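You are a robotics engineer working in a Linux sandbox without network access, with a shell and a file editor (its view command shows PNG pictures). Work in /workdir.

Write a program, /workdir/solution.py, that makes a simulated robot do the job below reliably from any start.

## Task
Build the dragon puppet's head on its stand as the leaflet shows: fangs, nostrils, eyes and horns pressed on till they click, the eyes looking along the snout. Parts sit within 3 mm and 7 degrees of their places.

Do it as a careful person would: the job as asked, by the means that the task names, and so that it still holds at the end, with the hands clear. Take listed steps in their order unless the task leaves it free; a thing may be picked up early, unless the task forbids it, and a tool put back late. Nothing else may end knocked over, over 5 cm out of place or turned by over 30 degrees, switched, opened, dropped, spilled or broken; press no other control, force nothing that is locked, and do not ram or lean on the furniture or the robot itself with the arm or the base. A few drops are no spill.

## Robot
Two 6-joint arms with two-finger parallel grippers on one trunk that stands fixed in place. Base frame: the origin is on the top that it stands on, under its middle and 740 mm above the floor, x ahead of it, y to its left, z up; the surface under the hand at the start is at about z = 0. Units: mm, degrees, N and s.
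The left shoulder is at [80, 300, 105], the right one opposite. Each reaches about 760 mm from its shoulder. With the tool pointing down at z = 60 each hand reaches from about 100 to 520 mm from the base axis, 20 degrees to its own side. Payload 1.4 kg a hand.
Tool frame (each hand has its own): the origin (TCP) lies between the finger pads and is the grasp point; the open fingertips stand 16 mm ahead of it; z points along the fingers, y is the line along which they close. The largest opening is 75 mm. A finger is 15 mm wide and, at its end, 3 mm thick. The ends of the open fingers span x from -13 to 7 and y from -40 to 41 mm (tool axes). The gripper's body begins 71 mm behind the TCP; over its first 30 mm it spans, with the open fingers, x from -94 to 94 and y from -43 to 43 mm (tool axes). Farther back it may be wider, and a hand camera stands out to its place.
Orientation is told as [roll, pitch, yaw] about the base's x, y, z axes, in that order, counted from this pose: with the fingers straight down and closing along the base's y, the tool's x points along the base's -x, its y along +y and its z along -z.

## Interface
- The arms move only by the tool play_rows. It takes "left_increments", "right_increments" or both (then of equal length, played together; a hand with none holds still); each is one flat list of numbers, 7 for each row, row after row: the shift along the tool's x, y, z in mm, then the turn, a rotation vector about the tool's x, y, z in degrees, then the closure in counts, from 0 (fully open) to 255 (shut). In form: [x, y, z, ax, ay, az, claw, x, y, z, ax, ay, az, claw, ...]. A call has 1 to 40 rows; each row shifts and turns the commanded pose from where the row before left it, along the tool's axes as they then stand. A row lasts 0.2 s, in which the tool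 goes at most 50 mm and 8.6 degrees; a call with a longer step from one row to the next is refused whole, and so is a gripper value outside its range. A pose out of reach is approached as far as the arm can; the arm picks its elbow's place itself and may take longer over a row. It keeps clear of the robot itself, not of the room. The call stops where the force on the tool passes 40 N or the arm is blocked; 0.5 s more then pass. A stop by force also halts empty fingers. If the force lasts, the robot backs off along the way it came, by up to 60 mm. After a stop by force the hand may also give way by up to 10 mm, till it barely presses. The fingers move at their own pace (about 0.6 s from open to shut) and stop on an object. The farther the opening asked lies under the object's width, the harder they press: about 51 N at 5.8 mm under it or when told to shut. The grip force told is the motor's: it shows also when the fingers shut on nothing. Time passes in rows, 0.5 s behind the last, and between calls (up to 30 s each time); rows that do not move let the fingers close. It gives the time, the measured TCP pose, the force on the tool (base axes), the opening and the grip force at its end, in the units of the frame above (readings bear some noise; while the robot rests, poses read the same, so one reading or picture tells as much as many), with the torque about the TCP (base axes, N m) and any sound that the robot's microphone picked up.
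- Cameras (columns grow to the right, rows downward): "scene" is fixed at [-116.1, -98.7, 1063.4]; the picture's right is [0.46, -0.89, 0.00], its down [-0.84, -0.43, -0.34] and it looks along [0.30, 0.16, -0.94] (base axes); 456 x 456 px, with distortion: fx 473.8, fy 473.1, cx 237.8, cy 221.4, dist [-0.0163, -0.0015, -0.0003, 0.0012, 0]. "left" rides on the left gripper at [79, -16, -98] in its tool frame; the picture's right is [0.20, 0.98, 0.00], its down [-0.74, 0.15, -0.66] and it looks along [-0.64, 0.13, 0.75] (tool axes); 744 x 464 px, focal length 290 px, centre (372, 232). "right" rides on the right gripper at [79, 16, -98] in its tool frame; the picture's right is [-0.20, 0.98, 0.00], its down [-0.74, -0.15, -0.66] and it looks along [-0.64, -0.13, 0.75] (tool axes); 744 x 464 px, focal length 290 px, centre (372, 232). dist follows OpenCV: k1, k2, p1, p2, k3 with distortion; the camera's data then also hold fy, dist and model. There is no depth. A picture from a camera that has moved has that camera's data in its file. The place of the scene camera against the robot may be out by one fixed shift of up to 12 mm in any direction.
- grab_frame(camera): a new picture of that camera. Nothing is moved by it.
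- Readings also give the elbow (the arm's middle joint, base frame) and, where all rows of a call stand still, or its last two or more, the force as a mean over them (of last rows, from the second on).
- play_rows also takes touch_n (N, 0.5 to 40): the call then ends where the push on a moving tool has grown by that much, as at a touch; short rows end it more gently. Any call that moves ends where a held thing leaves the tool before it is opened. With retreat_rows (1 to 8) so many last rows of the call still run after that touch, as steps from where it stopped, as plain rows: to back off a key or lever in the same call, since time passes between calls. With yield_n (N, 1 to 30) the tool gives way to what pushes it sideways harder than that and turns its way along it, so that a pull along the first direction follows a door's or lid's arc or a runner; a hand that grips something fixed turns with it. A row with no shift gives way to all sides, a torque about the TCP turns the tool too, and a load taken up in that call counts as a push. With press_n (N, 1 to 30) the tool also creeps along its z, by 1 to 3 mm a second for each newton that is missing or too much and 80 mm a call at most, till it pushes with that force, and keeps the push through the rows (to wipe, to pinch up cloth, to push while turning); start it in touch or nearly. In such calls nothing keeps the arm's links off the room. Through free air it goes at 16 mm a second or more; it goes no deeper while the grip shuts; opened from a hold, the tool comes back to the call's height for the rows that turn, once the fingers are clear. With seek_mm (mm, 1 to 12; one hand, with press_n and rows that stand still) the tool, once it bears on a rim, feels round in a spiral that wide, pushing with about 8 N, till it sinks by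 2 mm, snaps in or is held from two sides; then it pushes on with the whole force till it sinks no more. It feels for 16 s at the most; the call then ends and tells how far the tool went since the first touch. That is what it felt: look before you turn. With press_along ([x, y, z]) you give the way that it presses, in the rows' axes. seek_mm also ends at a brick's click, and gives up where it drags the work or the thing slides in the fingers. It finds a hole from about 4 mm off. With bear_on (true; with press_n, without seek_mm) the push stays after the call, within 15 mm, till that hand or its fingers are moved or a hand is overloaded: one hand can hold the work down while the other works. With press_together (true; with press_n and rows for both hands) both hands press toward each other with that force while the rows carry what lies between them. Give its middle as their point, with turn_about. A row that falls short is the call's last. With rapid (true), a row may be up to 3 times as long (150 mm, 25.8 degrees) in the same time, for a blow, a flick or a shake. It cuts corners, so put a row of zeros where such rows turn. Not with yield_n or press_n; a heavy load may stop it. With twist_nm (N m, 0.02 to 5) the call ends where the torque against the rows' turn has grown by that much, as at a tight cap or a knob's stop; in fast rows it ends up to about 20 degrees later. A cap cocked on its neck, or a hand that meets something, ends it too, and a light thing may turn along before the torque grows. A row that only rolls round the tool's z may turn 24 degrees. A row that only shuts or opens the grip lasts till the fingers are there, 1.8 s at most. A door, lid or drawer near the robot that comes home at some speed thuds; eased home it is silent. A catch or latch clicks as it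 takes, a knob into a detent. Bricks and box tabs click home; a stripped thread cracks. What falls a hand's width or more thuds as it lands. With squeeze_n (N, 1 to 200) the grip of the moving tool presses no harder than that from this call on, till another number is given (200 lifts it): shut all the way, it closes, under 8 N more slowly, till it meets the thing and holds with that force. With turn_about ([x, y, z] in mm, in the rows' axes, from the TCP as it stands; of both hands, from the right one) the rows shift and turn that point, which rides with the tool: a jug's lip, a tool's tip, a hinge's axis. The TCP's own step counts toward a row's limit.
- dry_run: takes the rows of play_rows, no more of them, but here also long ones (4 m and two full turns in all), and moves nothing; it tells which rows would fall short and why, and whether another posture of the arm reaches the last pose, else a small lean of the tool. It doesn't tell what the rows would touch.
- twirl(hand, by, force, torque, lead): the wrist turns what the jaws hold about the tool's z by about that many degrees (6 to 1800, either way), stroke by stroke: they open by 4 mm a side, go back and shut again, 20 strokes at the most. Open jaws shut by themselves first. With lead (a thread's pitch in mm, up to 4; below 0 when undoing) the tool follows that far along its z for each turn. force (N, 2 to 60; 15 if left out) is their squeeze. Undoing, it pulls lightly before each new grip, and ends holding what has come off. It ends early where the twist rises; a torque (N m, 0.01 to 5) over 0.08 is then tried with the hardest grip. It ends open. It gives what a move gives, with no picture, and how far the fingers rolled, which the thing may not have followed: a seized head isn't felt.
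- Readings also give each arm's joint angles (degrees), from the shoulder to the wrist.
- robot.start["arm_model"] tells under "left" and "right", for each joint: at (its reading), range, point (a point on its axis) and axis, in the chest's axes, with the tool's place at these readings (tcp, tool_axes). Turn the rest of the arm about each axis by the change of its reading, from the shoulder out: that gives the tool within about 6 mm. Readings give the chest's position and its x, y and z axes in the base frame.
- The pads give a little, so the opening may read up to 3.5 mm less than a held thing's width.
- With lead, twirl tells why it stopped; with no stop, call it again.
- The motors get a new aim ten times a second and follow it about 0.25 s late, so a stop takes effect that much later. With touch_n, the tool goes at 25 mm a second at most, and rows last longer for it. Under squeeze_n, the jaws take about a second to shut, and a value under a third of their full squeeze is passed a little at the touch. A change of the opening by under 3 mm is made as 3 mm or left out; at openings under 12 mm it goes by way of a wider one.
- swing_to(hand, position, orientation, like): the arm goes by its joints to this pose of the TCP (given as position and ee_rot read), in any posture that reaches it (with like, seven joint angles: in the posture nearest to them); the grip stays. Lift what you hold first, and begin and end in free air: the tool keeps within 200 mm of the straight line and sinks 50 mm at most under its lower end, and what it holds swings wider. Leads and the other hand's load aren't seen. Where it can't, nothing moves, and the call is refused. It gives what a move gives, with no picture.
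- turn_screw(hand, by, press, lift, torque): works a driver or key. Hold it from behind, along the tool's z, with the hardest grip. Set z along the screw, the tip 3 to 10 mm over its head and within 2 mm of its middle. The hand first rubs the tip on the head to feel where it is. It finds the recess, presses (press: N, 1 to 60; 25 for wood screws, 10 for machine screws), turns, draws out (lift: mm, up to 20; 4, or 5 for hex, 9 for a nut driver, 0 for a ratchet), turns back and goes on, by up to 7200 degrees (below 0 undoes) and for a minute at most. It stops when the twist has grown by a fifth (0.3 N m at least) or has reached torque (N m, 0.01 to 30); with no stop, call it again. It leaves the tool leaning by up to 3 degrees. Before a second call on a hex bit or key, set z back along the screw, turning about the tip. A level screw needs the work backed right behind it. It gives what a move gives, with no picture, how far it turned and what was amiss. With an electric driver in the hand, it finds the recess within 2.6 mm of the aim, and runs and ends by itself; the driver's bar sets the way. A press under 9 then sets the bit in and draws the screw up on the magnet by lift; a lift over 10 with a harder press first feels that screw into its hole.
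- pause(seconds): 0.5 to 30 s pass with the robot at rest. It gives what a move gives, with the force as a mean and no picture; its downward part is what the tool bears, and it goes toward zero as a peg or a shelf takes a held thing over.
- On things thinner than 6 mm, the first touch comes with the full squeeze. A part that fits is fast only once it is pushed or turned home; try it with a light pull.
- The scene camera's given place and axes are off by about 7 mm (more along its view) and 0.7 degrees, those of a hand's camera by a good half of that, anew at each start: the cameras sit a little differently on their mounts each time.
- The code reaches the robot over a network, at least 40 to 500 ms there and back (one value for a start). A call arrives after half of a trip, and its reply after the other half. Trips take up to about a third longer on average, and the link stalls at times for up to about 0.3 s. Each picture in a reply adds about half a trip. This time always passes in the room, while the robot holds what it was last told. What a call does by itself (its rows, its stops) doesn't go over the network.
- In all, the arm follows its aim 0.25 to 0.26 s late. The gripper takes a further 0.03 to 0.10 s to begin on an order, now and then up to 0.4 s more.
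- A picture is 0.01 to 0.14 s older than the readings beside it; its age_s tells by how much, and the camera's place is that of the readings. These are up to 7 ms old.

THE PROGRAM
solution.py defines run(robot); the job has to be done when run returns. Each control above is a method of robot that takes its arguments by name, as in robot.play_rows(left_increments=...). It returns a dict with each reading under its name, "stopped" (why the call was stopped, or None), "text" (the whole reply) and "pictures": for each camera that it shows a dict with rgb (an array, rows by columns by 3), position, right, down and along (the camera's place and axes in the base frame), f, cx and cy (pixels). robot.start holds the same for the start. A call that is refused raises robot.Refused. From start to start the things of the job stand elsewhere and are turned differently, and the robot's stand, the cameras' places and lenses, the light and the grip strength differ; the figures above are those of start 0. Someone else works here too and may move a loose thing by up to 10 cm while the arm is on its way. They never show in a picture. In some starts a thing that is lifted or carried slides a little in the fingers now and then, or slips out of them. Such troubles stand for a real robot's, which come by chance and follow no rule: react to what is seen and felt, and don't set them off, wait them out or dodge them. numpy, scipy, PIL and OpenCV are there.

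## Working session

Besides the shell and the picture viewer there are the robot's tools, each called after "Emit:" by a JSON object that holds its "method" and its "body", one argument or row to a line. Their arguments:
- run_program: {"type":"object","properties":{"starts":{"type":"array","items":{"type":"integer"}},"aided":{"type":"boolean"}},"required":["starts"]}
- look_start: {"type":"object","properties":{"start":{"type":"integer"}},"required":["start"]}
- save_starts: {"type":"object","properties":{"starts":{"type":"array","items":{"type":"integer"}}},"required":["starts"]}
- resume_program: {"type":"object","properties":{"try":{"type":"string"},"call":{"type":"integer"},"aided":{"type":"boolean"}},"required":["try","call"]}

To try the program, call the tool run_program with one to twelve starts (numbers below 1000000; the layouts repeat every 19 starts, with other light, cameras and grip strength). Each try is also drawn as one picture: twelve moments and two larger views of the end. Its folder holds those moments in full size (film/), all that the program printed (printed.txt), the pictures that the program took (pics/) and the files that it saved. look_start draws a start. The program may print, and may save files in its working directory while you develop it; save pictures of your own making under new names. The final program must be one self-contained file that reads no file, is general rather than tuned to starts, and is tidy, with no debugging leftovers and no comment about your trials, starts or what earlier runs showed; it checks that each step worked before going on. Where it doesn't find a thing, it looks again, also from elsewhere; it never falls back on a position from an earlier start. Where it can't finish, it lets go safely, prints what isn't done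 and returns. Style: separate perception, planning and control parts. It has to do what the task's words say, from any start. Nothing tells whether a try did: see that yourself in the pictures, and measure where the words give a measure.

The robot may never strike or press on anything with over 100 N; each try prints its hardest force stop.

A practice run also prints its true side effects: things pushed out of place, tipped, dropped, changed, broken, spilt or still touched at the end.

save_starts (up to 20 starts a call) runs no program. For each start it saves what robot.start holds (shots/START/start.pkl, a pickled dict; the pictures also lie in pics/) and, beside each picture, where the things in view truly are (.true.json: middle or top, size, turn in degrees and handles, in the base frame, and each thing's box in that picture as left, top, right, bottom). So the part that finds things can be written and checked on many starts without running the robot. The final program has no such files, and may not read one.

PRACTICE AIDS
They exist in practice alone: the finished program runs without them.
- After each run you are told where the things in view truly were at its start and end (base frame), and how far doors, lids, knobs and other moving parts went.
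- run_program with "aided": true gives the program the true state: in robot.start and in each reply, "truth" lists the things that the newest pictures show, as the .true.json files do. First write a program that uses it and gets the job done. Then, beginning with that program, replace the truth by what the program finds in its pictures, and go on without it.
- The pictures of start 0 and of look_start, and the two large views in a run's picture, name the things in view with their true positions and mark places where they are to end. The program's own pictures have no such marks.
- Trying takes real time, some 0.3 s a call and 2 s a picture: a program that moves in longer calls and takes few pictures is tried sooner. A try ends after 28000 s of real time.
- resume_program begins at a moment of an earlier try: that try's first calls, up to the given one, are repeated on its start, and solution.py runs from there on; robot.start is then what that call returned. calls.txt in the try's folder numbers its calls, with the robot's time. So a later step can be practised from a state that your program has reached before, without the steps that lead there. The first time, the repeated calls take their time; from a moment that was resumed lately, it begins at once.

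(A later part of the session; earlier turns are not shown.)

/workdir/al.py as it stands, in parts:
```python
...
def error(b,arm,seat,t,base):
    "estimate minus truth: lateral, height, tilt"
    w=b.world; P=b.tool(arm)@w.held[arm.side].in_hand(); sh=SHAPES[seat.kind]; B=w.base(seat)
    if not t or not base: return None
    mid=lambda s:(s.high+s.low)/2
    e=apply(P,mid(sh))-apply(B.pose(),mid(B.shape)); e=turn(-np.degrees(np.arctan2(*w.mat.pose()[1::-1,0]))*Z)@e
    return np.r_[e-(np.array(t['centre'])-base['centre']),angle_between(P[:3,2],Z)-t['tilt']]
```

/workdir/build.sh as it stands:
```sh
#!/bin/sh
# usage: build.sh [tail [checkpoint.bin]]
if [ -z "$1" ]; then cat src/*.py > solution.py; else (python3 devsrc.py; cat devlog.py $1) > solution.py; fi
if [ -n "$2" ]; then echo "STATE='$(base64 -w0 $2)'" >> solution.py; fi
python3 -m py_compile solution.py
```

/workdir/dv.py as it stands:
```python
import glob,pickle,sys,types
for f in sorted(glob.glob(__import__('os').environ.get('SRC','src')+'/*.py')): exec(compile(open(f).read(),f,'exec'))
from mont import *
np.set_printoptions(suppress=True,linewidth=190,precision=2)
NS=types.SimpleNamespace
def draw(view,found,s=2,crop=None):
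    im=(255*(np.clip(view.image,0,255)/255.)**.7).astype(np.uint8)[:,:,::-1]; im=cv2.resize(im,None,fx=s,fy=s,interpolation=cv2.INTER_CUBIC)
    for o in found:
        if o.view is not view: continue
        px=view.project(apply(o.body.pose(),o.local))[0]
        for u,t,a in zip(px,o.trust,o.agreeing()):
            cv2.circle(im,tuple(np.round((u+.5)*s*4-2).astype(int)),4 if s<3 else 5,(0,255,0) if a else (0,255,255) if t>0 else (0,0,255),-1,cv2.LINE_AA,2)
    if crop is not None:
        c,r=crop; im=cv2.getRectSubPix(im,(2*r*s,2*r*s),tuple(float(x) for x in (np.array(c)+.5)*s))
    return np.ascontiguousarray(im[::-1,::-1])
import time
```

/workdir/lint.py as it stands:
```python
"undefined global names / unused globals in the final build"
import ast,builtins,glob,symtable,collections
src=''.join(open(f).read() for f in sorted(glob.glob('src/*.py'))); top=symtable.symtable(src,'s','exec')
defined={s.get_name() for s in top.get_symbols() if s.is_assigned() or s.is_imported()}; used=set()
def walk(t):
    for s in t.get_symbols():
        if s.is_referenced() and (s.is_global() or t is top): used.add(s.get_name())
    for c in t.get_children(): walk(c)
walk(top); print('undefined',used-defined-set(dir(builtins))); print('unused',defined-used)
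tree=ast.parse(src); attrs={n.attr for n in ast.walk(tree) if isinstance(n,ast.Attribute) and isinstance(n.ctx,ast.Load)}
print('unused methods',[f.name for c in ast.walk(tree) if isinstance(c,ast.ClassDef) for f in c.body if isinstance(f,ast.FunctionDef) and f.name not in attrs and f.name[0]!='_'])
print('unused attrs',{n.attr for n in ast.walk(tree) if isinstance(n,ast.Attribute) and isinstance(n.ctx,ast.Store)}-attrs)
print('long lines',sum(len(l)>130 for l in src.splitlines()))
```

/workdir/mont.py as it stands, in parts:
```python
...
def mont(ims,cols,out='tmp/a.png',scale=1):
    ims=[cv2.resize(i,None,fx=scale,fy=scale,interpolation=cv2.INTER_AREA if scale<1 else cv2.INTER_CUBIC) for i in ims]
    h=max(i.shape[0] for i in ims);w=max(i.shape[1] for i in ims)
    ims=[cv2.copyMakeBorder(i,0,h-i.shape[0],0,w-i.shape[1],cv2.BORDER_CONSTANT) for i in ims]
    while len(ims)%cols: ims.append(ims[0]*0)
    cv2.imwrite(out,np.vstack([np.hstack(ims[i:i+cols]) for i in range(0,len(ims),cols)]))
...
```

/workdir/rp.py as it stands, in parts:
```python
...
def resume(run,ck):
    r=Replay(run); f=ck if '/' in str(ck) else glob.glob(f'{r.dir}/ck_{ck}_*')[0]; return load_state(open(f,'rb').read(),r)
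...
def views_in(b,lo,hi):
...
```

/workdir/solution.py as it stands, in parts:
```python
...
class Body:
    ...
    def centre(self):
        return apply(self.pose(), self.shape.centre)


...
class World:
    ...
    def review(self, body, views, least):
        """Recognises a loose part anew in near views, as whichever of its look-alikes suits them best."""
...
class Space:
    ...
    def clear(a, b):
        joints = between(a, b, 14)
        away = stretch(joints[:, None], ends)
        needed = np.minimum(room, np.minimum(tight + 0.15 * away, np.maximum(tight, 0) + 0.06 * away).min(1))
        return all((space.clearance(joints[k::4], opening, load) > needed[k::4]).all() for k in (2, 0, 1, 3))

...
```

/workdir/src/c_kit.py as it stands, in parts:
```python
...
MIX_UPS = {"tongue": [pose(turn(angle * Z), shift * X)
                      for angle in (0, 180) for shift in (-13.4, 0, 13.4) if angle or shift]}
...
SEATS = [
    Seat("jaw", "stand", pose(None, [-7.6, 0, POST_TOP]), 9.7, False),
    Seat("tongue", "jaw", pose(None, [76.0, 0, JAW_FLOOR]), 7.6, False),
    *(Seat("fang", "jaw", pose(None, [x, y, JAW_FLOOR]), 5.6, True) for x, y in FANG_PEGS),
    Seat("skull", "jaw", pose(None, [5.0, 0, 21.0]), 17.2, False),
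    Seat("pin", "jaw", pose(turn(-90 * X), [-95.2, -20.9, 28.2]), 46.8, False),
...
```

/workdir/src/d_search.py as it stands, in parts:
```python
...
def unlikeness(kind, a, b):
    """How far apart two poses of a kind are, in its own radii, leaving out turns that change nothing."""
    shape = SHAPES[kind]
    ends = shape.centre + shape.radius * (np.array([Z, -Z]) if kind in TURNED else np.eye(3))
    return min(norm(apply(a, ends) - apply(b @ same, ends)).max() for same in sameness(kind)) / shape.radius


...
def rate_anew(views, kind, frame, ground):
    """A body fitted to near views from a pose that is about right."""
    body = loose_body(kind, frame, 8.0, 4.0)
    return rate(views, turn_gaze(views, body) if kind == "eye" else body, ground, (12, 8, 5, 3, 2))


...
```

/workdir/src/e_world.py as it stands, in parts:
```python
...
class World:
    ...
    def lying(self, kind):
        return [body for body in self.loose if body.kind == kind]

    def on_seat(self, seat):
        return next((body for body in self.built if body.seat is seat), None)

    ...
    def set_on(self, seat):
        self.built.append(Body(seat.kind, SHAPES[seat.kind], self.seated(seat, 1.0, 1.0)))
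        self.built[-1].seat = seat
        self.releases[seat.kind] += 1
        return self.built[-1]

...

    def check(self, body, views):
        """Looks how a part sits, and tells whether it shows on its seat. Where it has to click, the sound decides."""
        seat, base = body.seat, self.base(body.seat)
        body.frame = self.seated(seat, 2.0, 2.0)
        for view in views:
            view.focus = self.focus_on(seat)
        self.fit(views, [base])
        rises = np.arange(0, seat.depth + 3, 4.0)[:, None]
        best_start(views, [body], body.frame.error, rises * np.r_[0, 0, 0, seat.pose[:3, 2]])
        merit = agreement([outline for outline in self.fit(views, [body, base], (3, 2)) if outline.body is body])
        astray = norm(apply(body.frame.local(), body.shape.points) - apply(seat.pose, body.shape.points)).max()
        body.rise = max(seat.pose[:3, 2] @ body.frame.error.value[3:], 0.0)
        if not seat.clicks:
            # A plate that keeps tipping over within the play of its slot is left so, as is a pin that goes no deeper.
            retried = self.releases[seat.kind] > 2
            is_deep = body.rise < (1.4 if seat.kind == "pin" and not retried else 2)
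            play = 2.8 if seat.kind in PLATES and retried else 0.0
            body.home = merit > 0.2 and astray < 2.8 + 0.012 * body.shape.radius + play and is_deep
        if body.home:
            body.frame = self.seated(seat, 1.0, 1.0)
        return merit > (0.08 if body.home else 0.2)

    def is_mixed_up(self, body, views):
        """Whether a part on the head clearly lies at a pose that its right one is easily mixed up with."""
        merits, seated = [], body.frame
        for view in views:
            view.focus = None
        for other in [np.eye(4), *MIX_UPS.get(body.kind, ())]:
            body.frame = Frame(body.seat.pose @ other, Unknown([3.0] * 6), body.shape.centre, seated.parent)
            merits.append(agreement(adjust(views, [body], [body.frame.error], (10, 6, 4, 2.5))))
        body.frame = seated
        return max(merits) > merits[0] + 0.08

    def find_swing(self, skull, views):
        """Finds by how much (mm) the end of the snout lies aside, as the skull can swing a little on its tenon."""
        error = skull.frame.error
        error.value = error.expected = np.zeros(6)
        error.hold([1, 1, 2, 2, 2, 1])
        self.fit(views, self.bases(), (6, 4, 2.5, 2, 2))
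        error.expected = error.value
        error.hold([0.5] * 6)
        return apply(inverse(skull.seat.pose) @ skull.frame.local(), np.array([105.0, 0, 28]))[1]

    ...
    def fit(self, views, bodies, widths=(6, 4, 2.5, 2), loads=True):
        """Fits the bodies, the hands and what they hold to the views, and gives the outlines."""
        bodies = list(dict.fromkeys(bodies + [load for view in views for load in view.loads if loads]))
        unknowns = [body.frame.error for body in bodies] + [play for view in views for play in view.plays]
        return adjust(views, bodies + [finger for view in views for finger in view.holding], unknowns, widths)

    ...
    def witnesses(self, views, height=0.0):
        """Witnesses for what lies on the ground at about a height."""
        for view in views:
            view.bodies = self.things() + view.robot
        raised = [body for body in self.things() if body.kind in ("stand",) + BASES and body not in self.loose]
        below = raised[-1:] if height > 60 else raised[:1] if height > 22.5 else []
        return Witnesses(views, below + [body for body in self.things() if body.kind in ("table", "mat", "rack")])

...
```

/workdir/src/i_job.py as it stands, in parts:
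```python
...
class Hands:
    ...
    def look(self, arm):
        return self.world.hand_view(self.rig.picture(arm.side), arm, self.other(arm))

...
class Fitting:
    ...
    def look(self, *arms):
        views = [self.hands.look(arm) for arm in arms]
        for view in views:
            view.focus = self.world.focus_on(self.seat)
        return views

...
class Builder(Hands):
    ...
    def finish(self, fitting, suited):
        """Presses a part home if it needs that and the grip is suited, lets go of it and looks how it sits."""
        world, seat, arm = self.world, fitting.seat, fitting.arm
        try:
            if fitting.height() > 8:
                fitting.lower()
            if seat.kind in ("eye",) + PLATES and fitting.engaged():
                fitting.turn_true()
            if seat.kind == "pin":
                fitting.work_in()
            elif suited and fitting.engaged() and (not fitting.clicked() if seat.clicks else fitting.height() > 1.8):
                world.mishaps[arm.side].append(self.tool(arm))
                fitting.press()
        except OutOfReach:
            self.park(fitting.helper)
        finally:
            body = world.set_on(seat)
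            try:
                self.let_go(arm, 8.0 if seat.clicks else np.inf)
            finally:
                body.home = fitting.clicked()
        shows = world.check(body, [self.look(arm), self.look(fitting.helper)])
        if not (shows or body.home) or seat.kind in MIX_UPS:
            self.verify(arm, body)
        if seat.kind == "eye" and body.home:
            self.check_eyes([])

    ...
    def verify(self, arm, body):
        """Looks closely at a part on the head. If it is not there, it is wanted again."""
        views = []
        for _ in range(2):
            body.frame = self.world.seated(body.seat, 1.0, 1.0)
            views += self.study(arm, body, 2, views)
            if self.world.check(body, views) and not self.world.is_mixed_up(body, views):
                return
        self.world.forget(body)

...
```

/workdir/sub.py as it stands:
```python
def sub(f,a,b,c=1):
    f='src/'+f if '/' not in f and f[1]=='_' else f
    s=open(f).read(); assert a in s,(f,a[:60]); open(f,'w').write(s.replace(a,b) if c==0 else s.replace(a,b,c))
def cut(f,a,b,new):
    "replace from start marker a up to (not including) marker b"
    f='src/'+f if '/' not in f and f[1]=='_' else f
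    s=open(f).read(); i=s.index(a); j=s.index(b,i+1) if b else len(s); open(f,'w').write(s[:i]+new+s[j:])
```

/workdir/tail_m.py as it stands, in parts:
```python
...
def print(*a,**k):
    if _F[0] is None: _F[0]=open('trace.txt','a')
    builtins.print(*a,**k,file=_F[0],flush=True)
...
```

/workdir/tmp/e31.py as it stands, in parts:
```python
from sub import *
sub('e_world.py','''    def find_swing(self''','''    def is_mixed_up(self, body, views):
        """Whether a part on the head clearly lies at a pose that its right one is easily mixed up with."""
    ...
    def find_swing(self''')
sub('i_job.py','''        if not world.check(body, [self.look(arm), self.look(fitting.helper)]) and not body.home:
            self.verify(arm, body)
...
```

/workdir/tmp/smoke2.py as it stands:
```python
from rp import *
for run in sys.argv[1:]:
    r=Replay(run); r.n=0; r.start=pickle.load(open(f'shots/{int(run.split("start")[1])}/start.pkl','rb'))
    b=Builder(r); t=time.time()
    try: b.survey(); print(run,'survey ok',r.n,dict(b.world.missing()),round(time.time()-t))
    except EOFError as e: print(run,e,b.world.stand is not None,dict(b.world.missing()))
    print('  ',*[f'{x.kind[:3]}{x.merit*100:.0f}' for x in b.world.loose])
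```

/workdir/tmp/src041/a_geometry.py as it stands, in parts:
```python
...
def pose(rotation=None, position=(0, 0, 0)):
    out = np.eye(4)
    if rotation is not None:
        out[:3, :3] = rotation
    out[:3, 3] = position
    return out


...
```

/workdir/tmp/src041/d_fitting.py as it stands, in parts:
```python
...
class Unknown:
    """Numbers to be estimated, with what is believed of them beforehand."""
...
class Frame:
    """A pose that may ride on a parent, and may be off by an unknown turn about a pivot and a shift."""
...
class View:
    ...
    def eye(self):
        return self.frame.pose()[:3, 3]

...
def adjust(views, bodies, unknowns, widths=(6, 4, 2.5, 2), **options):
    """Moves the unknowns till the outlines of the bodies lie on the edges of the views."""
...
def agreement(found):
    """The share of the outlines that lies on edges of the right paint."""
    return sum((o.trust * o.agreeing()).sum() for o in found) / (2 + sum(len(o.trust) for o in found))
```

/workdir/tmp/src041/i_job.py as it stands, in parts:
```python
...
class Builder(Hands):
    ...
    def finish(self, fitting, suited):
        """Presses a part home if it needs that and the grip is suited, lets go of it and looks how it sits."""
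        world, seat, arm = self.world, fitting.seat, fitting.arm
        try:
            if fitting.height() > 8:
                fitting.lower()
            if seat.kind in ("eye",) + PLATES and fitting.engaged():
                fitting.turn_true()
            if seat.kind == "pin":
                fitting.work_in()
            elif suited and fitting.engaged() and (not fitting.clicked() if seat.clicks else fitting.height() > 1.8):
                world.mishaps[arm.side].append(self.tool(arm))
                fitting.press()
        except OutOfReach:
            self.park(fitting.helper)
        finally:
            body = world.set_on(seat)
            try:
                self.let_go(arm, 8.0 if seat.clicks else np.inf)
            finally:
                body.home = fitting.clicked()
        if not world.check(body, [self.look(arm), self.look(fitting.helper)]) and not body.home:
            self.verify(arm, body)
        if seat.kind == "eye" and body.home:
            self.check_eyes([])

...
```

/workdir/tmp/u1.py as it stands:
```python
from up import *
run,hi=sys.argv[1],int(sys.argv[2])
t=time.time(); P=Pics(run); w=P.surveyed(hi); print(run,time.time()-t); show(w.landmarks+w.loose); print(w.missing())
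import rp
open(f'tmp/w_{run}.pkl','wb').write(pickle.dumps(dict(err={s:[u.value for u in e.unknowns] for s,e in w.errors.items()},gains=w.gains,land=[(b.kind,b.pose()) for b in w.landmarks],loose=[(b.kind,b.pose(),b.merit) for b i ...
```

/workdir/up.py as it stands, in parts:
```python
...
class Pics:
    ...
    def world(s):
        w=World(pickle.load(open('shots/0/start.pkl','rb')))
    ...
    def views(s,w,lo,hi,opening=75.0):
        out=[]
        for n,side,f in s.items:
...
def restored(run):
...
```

```bash
cd /workdir && cat > tmp/e33.py <<'EOF'
from sub import *
sub('i_job.py','''        shows = world.check(body, [self.look(arm), self.look(fitting.helper)])
        if not (shows or body.home) or seat.kind in MIX_UPS:
''','''        if not world.check(body, [self.look(arm), self.look(fitting.helper)]) and not body.home:
''')
sub('i_job.py',' and not self.world.is_mixed_up(body, views):',':')
cut('e_world.py','''    def is_mixed_up(''','''    def find_swing''','')
sub('e_world.py','''    def check(self, body, views):
        """Looks how a part sits, and tells whether it shows on its seat. Where it has to click, the sound decides."""
        seat, base = body.seat, self.base(body.seat)
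''','''    def is_mixed_up(self, body, views):
        """Whether a part on the head clearly lies at a pose that its right one is easily mixed up with."""
        merits, seated = [], body.frame
        self.fit(views, [self.base(body.seat)])
        for other in [np.eye(4), *MIX_UPS[body.kind]]:
            body.frame = Frame(body.seat.pose @ other, Unknown([3.0] * 6), body.shape.centre, seated.parent)
            merits.append(agreement(adjust(views, [body], [body.frame.error], (10, 6, 4, 2.5))))
        body.frame = seated
        return max(merits) > merits[0] + 0.08

    def check(self, body, views):
        """Looks how a part sits, and tells whether it shows on its seat. Where it has to click, the sound decides."""
        seat, base = body.seat, self.base(body.seat)
        if body.kind in MIX_UPS and self.is_mixed_up(body, views):
            body.home = False
            return False
''')
EOF
PYTHONPATH=.:$PYTHONPATH python3 tmp/e33.py; export OMP_NUM_THREADS=1 OPENBLAS_NUM_THREADS=1
cat > tmp/u10.py <<'EOF'
from up import *
P,w=restored('042_start3002'); w.loose=[b for b in w.loose if b.kind not in('jaw','tongue')]
w.set_on(SEATS[0]); body=w.set_on(SEATS[1])
for lo,hi in ((185,186),(188,193),(193,196)):
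    body.frame=w.seated(body.seat,1,1); print(lo,hi,w.check(body,P.views(w,lo,hi,28.0)),body.home)
from rp import *
out=[]
for d in sorted(glob.glob('runs/03[23]_*')):
    run=d.split('/')[1]
    cks=sorted((int(f.split('ck_')[1].split('_')[0]),f) for f in glob.glob(d+'/ck_*'))
    n,f=[c for c in cks if c[1].endswith('_s2.bin')][0]
    b,_=resume(run,f); w=b.world; body=w.on_seat(SEATS[1]); b.rig.robot.n=n-6; views=views_in(b,n-2,n)
    out.append(f'{len(views)}:{int(w.check(body,views))}{int(body.home)}')
print(out)
EOF
cat > tmp/u11.py <<'EOF'
# review of the tongue and plates in the logged near views: does the new code change the pose?
from rp import *
for d in sorted(glob.glob('runs/03[23]_*')):
    run=d.split('/')[1]
    cks=sorted((int(f.split('ck_')[1].split('_')[0]),f) for f in glob.glob(d+'/ck_*'))
    n,f=[c for c in cks if c[1].endswith('_s1.bin')][0]
    b,_=resume(run,f); w=b.world
    if not w.lying('tongue'): print(run,'none'); continue
    body=w.lying('tongue')[0]; views=views_in(b,n,n+12)[:3]
    w.loose.remove(body); w.witnesses(views); first=rate_anew(views,'tongue',body.pose(),w.ground)
    rivals=[rate_anew(views,'tongue',first.pose()@o,w.ground) for o in MIX_UPS['tongue']]
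    print(run,len(views),f'{first.merit:.2f}',[f'{r.merit:.2f}'+('=' if unlikeness('tongue',r.pose(),first.pose())<0.05 else '') for r in rivals],flush=True)
EOF
(PYTHONPATH=.:$PYTHONPATH python3 tmp/u10.py > tmp/o1.txt 2>&1 & PYTHONPATH=.:$PYTHONPATH python3 tmp/u11.py > tmp/o2.txt 2>&1; wait); cat tmp/o1.txt tmp/o2.txt
```

```text
185 186 False False
188 193 True False
193 196 False False
['2:11', '2:10', '2:11', '2:11', '2:11', '2:11', '2:11', '2:11', '2:11', '2:11', '2:11', '2:11', '2:11', '2:11', '2:11', '2:11', '2:11', '2:11', '2:11', '2:11', '2:11', '2:11', '2:11', '2:11']
032_start1 3 0.77 ['0.57', '0.52', '0.59', '0.60', '0.57']
032_start11 3 0.68 ['0.47', '0.46', '0.52', '0.53', '0.48']
032_start14 3 0.77 ['0.76=', '0.53', '0.65', '0.64', '0.56']
032_start15 3 0.90 ['0.72', '0.70', '0.74', '0.75', '0.67']
032_start18 3 0.72 ['0.56', '0.50', '0.55', '0.56', '0.54']
032_start2 3 0.58 ['0.41', '0.51=', '0.39', '0.46', '0.45']
032_start21 3 0.59 ['0.40', '0.46=', '0.40', '0.46', '0.45']
032_start3 3 0.78 ['0.60', '0.57', '0.64', '0.64', '0.60']
032_start4 3 0.58 ['0.57=', '0.40', '0.42', '0.43', '0.39']
032_start6 3 0.63 ['0.48', '0.44', '0.46', '0.47', '0.50']
032_start7 3 0.78 ['0.75=', '0.64=', '0.63', '0.63', '0.56']
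032_start9 3 0.61 ['0.48', '0.47', '0.48', '0.50', '0.52']
033_start14 3 0.75 ['0.59', '0.52', '0.58', '0.59', '0.53']
033_start18 3 0.71 ['0.55', '0.44', '0.54', '0.58', '0.47']
033_start31 3 0.75 ['0.75=', '0.60', '0.64', '0.64', '0.59']
033_start38 3 0.41 ['0.36', '0.49', '0.37', '0.41', '0.54']
033_start4 3 0.66 ['0.59=', '0.45', '0.52', '0.53', '0.47']
033_start43 3 0.67 ['0.52', '0.49', '0.53', '0.57', '0.50']
033_start46 3 0.69 ['0.53', '0.50', '0.52', '0.56', '0.52']
033_start48 3 0.12 ['0.04', '-0.03', '0.08', '0.00', '0.12']
033_start50 3 0.86 ['0.75=', '0.68=', '0.72', '0.74', '0.64']
033_start51 3 0.75 ['0.56', '0.51', '0.58', '0.59', '0.54']
033_start54 3 0.70 ['0.53', '0.49', '0.57', '0.57', '0.50']
033_start55 3 0.25 ['-0.02', '0.22', '0.20', '0.21', '0.09']
```

```bash
cd /workdir && export OMP_NUM_THREADS=1 OPENBLAS_NUM_THREADS=1 && cat > tmp/u12.py <<'EOF'
from rp import *
run='032_start11'; d='runs/'+run
cks=sorted((int(f.split('ck_')[1].split('_')[0]),f) for f in glob.glob(d+'/ck_*'))
n,f=[c for c in cks if c[1].endswith('_s2.bin')][0]
for mix in (1,0):
    if not mix: MIX_UPS.clear()
    b,_=resume(run,f); w=b.world; body=w.on_seat(SEATS[1]); b.rig.robot.n=n-6; views=views_in(b,n-2,n)
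    print(w.check(body,views),body.home,body.frame.error.value)
run='033_start38'
EOF
PYTHONPATH=.:$PYTHONPATH python3 tmp/u12.py; grep "CHECK tongue" runs/032_start11/*.txt | head -3
cat > tmp/u13.py <<'EOF'
from rp import *
for run in ('033_start38','033_start48','033_start55'):
    d='runs/'+run
    cks=sorted((int(f.split('ck_')[1].split('_')[0]),f) for f in glob.glob(d+'/ck_*'))
    n,f=[c for c in cks if c[1].endswith('_s1.bin')][0]
    b,_=resume(run,f); w=b.world; body=w.lying('tongue')[0]; views=views_in(b,n,n+12)[:3]
    try: r=w.review(body,views,0.16); print(run,r.centre(),r.pose()[:3,0],r.pose()[:3,2],r.merit,'was',body.centre(),body.pose()[:3,0])
    except Trouble as e: print(run,e)
EOF
PYTHONPATH=.:$PYTHONPATH python3 tmp/u13.py; cat devsrc.py; ./build.sh; python3 lint.py; PYTHONPATH=.:$PYTHONPATH timeout 500 python3 tmp/smoke2.py 032_start3 2>&1 | tail -5; diff tmp/final_v3.py solution.py
```

```text
True False [ 3.38  2.42  0.26  1.19  0.06 -0.71]
True False [ 3.44  2.44  0.27  1.12  0.06 -0.73]
runs/032_start11/trace.txt:CHECK tongue 0.49 [ 3.5  2.3  0.2  1.1  0.  -0.6] 3.5 [ 0.1 -0.3  0.1 -0.2 -0.6  0.3]
033_start38 [196.04 419.02  13.92] [0.5  0.86 0.12] [-0.23 -0.    0.97] 0.5160624503931746 was [203.71 432.02  15.94] [-0.5  -0.86 -0.12]
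033_start48 [230.08 267.58  13.27] [ 0.06 -1.    0.  ] [0.04 0.01 1.  ] 0.8424257372939568 was [216.62 325.02  14.57] [ 0.04 -1.    0.  ]
033_start55 [248.9  425.75  13.96] [0.   1.   0.01] [ 0.02 -0.01  1.  ] 0.25077021264556176 was [248.67 425.1   14.94] [ 0.  1. -0.]
import glob,sys
def dev_source(d='src'):
    s=''.join(open(f).read() for f in sorted(glob.glob(d+'/*.py')))
    for mark,line in [
        ('        body.rise = max(seat.pose','        print("CHECK", seat.kind, round(merit, 2), body.frame.error.value.round(1), round(astray, 1), base.frame.error.value.round(1))\n'),
        ('        return [body for body, merit in zip(small, merits)','''        print("FINAL", *[f"{body.kind}{merit * 100:.0f}" for body, merit in zip(small, merits)])\n'''),
        ('        best = max(filter(None, options), key=','''        print("REVIEW", *[f"{o.kind}{o.merit * 100:.0f}/{o.pose()[2, 2]:.1f}{'' if o.sure else '?'}" for o in options if o])\n''')]:
        assert s.count(mark)==1,mark
        s=s.replace(mark,line+mark)
    return s
if __name__=='__main__': sys.stdout.write(dev_source())
undefined set()
unused {'finger_shape', 'run'}
unused methods []
unused attrs set()
long lines 0
032_start3 survey ok 47 {} 71
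   sku66 jaw75 ton91 fri60 cre76 ear89 ear85 hor84 hor79 pin63 nos76 nos57 fan84 fan78 fan71 fan65 eye54 eye51
550a551,556
> # Further directions that may point up when a thin part has fallen against something.
> ASKEW_UPS = [turn(angle * Y) @ turn(roll * X) @ Z
>              for roll, step in ((0, 30), (30, 36), (60, 60)) for angle in range(0, 360, step)]
> # Other poses, told in a kind's own axes, at which its long edges and its ends or its middle hole lie the same.
> MIX_UPS = {"tongue": [pose(turn(angle * Z), shift * X)
>                       for angle in (0, 180) for shift in (-13.4, 0, 13.4) if angle or shift]}
554a561
> THIN = PLATES + ("tongue",)
1107c1114
<     """The size of the cells in which a kind is looked for, points in its bulk, and points just beside it."""
---
>     """The size of the cells in which a kind is looked for, points in its bulk, and points just outside it."""
1115,1118c1122,1129
<     around = RANDOM.permutation(around[shape.outside(around) > 1.1 * cell])[:500]
<     beside = [around[(around @ up > (shape.points @ up).min())
<                      & (shape.outside(around - 2.2 * cell * up) > 0.3 * cell)][:80] for up in LOOKS[kind].ups]
<     return cell, RANDOM.permutation(inside)[:110], beside
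---
>     around = around[shape.outside(around) > 1.1 * cell]
>     return cell, RANDOM.permutation(inside)[:110], RANDOM.permutation(around)[:500]
> 
> 
> def beside(kind, up):
>     """Points next to a kind that lie neither in the ground nor on its top when its direction up points up."""
>     shape, (cell, _, around) = SHAPES[kind], probes(kind)
>     return around[(around @ up > (shape.points @ up).min()) & (shape.outside(around - 2.2 * cell * up) > 0.3 * cell)][:80]
1139,1142c1150,1152
< def guesses(witnesses, kind, place, ground, reach):
<     """The poses within reach of a place at which the kind fills its paint best."""
<     shape, (paints, ups, lifts, _) = SHAPES[kind], LOOKS[kind]
<     cell, inside, beside = probes(kind)
---
> def guesses(witnesses, kind, place, ground, reach, ups):
>     """The poses within reach of a place, with one of some directions up, at which the kind fills its paint best."""
>     shape, (paints, _, lifts, _), (cell, inside, _) = SHAPES[kind], LOOKS[kind], probes(kind)
1160c1170
<                    for points in (inside, beside[number])]
---
>                    for points in (inside, beside(kind, up))]
1247a1258,1264
>     def rated(ups):
>         for frame in guesses(witnesses, kind, place, ground, reach, ups):
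>             body = loose_body(kind, frame)
>             views = nearest_views(witnesses, body.centre(), 7)
>             body = turn_gaze(views, body) if kind == "eye" else body
>             yield rate(views, body, ground, np.geomspace(first, 2.5, 3 + (first > 8)))
> 
1249,1255c1266,1268
<     options = []
<     for frame in guesses(witnesses, kind, place, ground, reach):
<         body = loose_body(kind, frame)
<         views = nearest_views(witnesses, body.centre(), 7)
<         if kind == "eye":
<             body = turn_gaze(views, body)
<         options.append(rate(views, body, ground, np.geomspace(first, 2.5, 3 + (first > 8))))
---
>     options = list(rated(LOOKS[kind].ups))
>     if kind in THIN and all(body.merit < 0.5 for body in options):
>         options += [body for body in rated(ASKEW_UPS) if body.merit > 0.48]
1258a1272,1285
> def rate_anew(views, kind, frame, ground):
>     """A body fitted to near views from a pose that is about right."""
>     body = loose_body(kind, frame, 8.0, 4.0)
>     return rate(views, turn_gaze(views, body) if kind == "eye" else body, ground, (12, 8, 5, 3, 2))
> 
> 
> def rule_out_mix_ups(views, body, ground):
>     """The body, or the same kind at a pose that it is easily mixed up with, whichever suits the views best."""
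>     for _ in range(2):
>         rivals = [rate_anew(views, body.kind, body.pose() @ other, ground) for other in MIX_UPS.get(body.kind, ())]
>         body = max([body] + rivals, key=lambda option: option.merit)
>     return body
> 
> 
1562a1590,1599
>     def is_mixed_up(self, body, views):
>         """Whether a part on the head clearly lies at a pose that its right one is easily mixed up with."""
>         merits, seated = [], body.frame
>         self.fit(views, [self.base(body.seat)])
>         for other in [np.eye(4), *MIX_UPS[body.kind]]:
>             body.frame = Frame(body.seat.pose @ other, Unknown([3.0] * 6), body.shape.centre, seated.parent)
>             merits.append(agreement(adjust(views, [body], [body.frame.error], (10, 6, 4, 2.5))))
>         body.frame = seated
>         return max(merits) > merits[0] + 0.08
> 
1565a1603,1605
>         if body.kind in MIX_UPS and self.is_mixed_up(body, views):
>             body.home = False
>             return False
1623,1624c1663
<         same = loose_body(body.kind, body.pose(), 8.0, 4.0)
<         options = [rate(views, turn_gaze(views, same) if body.kind == "eye" else same, self.ground, (12, 8, 5, 3, 2))]
---
>         options = [rate_anew(views, body.kind, body.pose(), self.ground)]
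1628a1668
>         best = rule_out_mix_ups(views, best, self.ground)
2573c2613
<     def presses(self, spin):
---
>     def presses(self, grips, spin):
2582,2583c2622,2623
<             grips, (best, *_) = best_grips(self.grips, stations, 4)
<             options += [Carry(side, chosen(grips, k), starts[place], goals[place], grips.costs[k], "seat")
---
>             good, (best, *_) = best_grips(grips, stations, 4)
>             options += [Carry(side, chosen(good, k), starts[place], goals[place], good.costs[k], "seat")
2590a2631
>         A plate may lean in its slot, so the fingers open wide: one that lands on its edge would tip the head.
2592,2594c2633,2639
<         spin = self.body.spin
<         for left in dict.fromkeys(spin - np.clip(spin, -most, most) for most in (45, 25, 12)):
<             for carry in sorted(self.presses(left), key=lambda carry: carry.cost + RANDOM.random()):
---
>         spin, choices = self.body.spin, [self.grips]
>         if self.kind in PLATES:
>             choices[:0] = [self.grips._replace(openings=np.minimum(self.grips.widths + spare, FULL_OPENING))
>                            for spare in (28, 18)]
>         stages = dict.fromkeys(spin - np.clip(spin, -most, most) for most in (45, 25, 12))
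>         for grips, left in itertools.product(choices, stages):
>             for carry in sorted(self.presses(grips, left), key=lambda carry: carry.cost + RANDOM.random()):
```

```bash
cd /workdir && export OMP_NUM_THREADS=1 OPENBLAS_NUM_THREADS=1 && grep -h "REVIEW tongue" runs/03[23]_*/trace.txt | cut -c1-110 | head -40; cat > tmp/u14.py <<'EOF'
from rp import *
run='033_start55'; d='runs/'+run
cks=sorted((int(f.split('ck_')[1].split('_')[0]),f) for f in glob.glob(d+'/ck_*'))
n,f=[c for c in cks if c[1].endswith('_s1.bin')][0]
b,_=resume(run,f); w=b.world; body=w.lying('tongue')[0]; views=views_in(b,n,n+12)[:3]
r=w.review(body,views,0.16); found=w.fit(views,[r],(3,2))
mont([draw(v,found,1) for v in views],2,scale=0.9)
EOF
PYTHONPATH=.:$PYTHONPATH python3 tmp/u14.py
```

```text
REVIEW tongue77/1.0
REVIEW tongue68/1.0
REVIEW tongue77/1.0
REVIEW tongue90/1.0
REVIEW tongue72/1.0
REVIEW tongue58/1.0 tongue58/1.0
REVIEW tongue59/1.0 tongue58/1.0
REVIEW tongue78/1.0
REVIEW tongue57/1.0 tongue24/1.0
REVIEW tongue63/1.0 tongue63/1.0
REVIEW tongue78/1.0
REVIEW tongue61/1.0 tongue61/1.0
REVIEW tongue75/1.0
REVIEW tongue72/1.0
REVIEW tongue75/1.0
REVIEW tongue40/0.9 tongue52/1.0
REVIEW tongue66/1.0
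REVIEW tongue68/1.0
REVIEW tongue69/1.0
REVIEW tongue73/1.0
REVIEW tongue14/1.0 tongue55/1.0
REVIEW tongue11/0.9 tongue85/1.0
REVIEW tongue86/1.0
REVIEW tongue75/1.0
REVIEW tongue70/1.0
REVIEW tongue25/1.0
REVIEW tongue17/1.0
REVIEW tongue73/1.0
```

View /workdir/tmp/a.png

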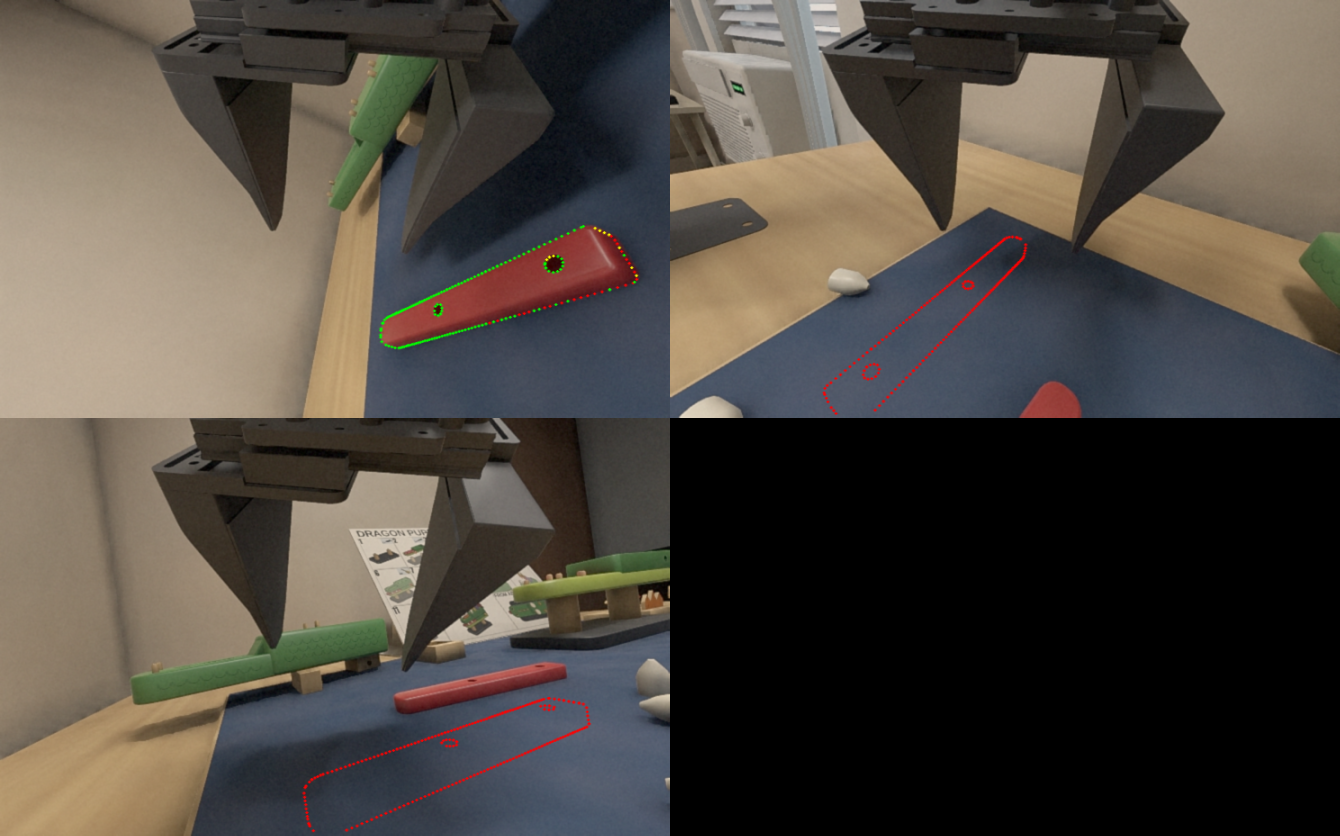

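```bash
cd /workdir && cp solution.py tmp/final_v4.py && rm -rf tmp/src043 && cp -r src tmp/src043
```

```text
(no output)
```

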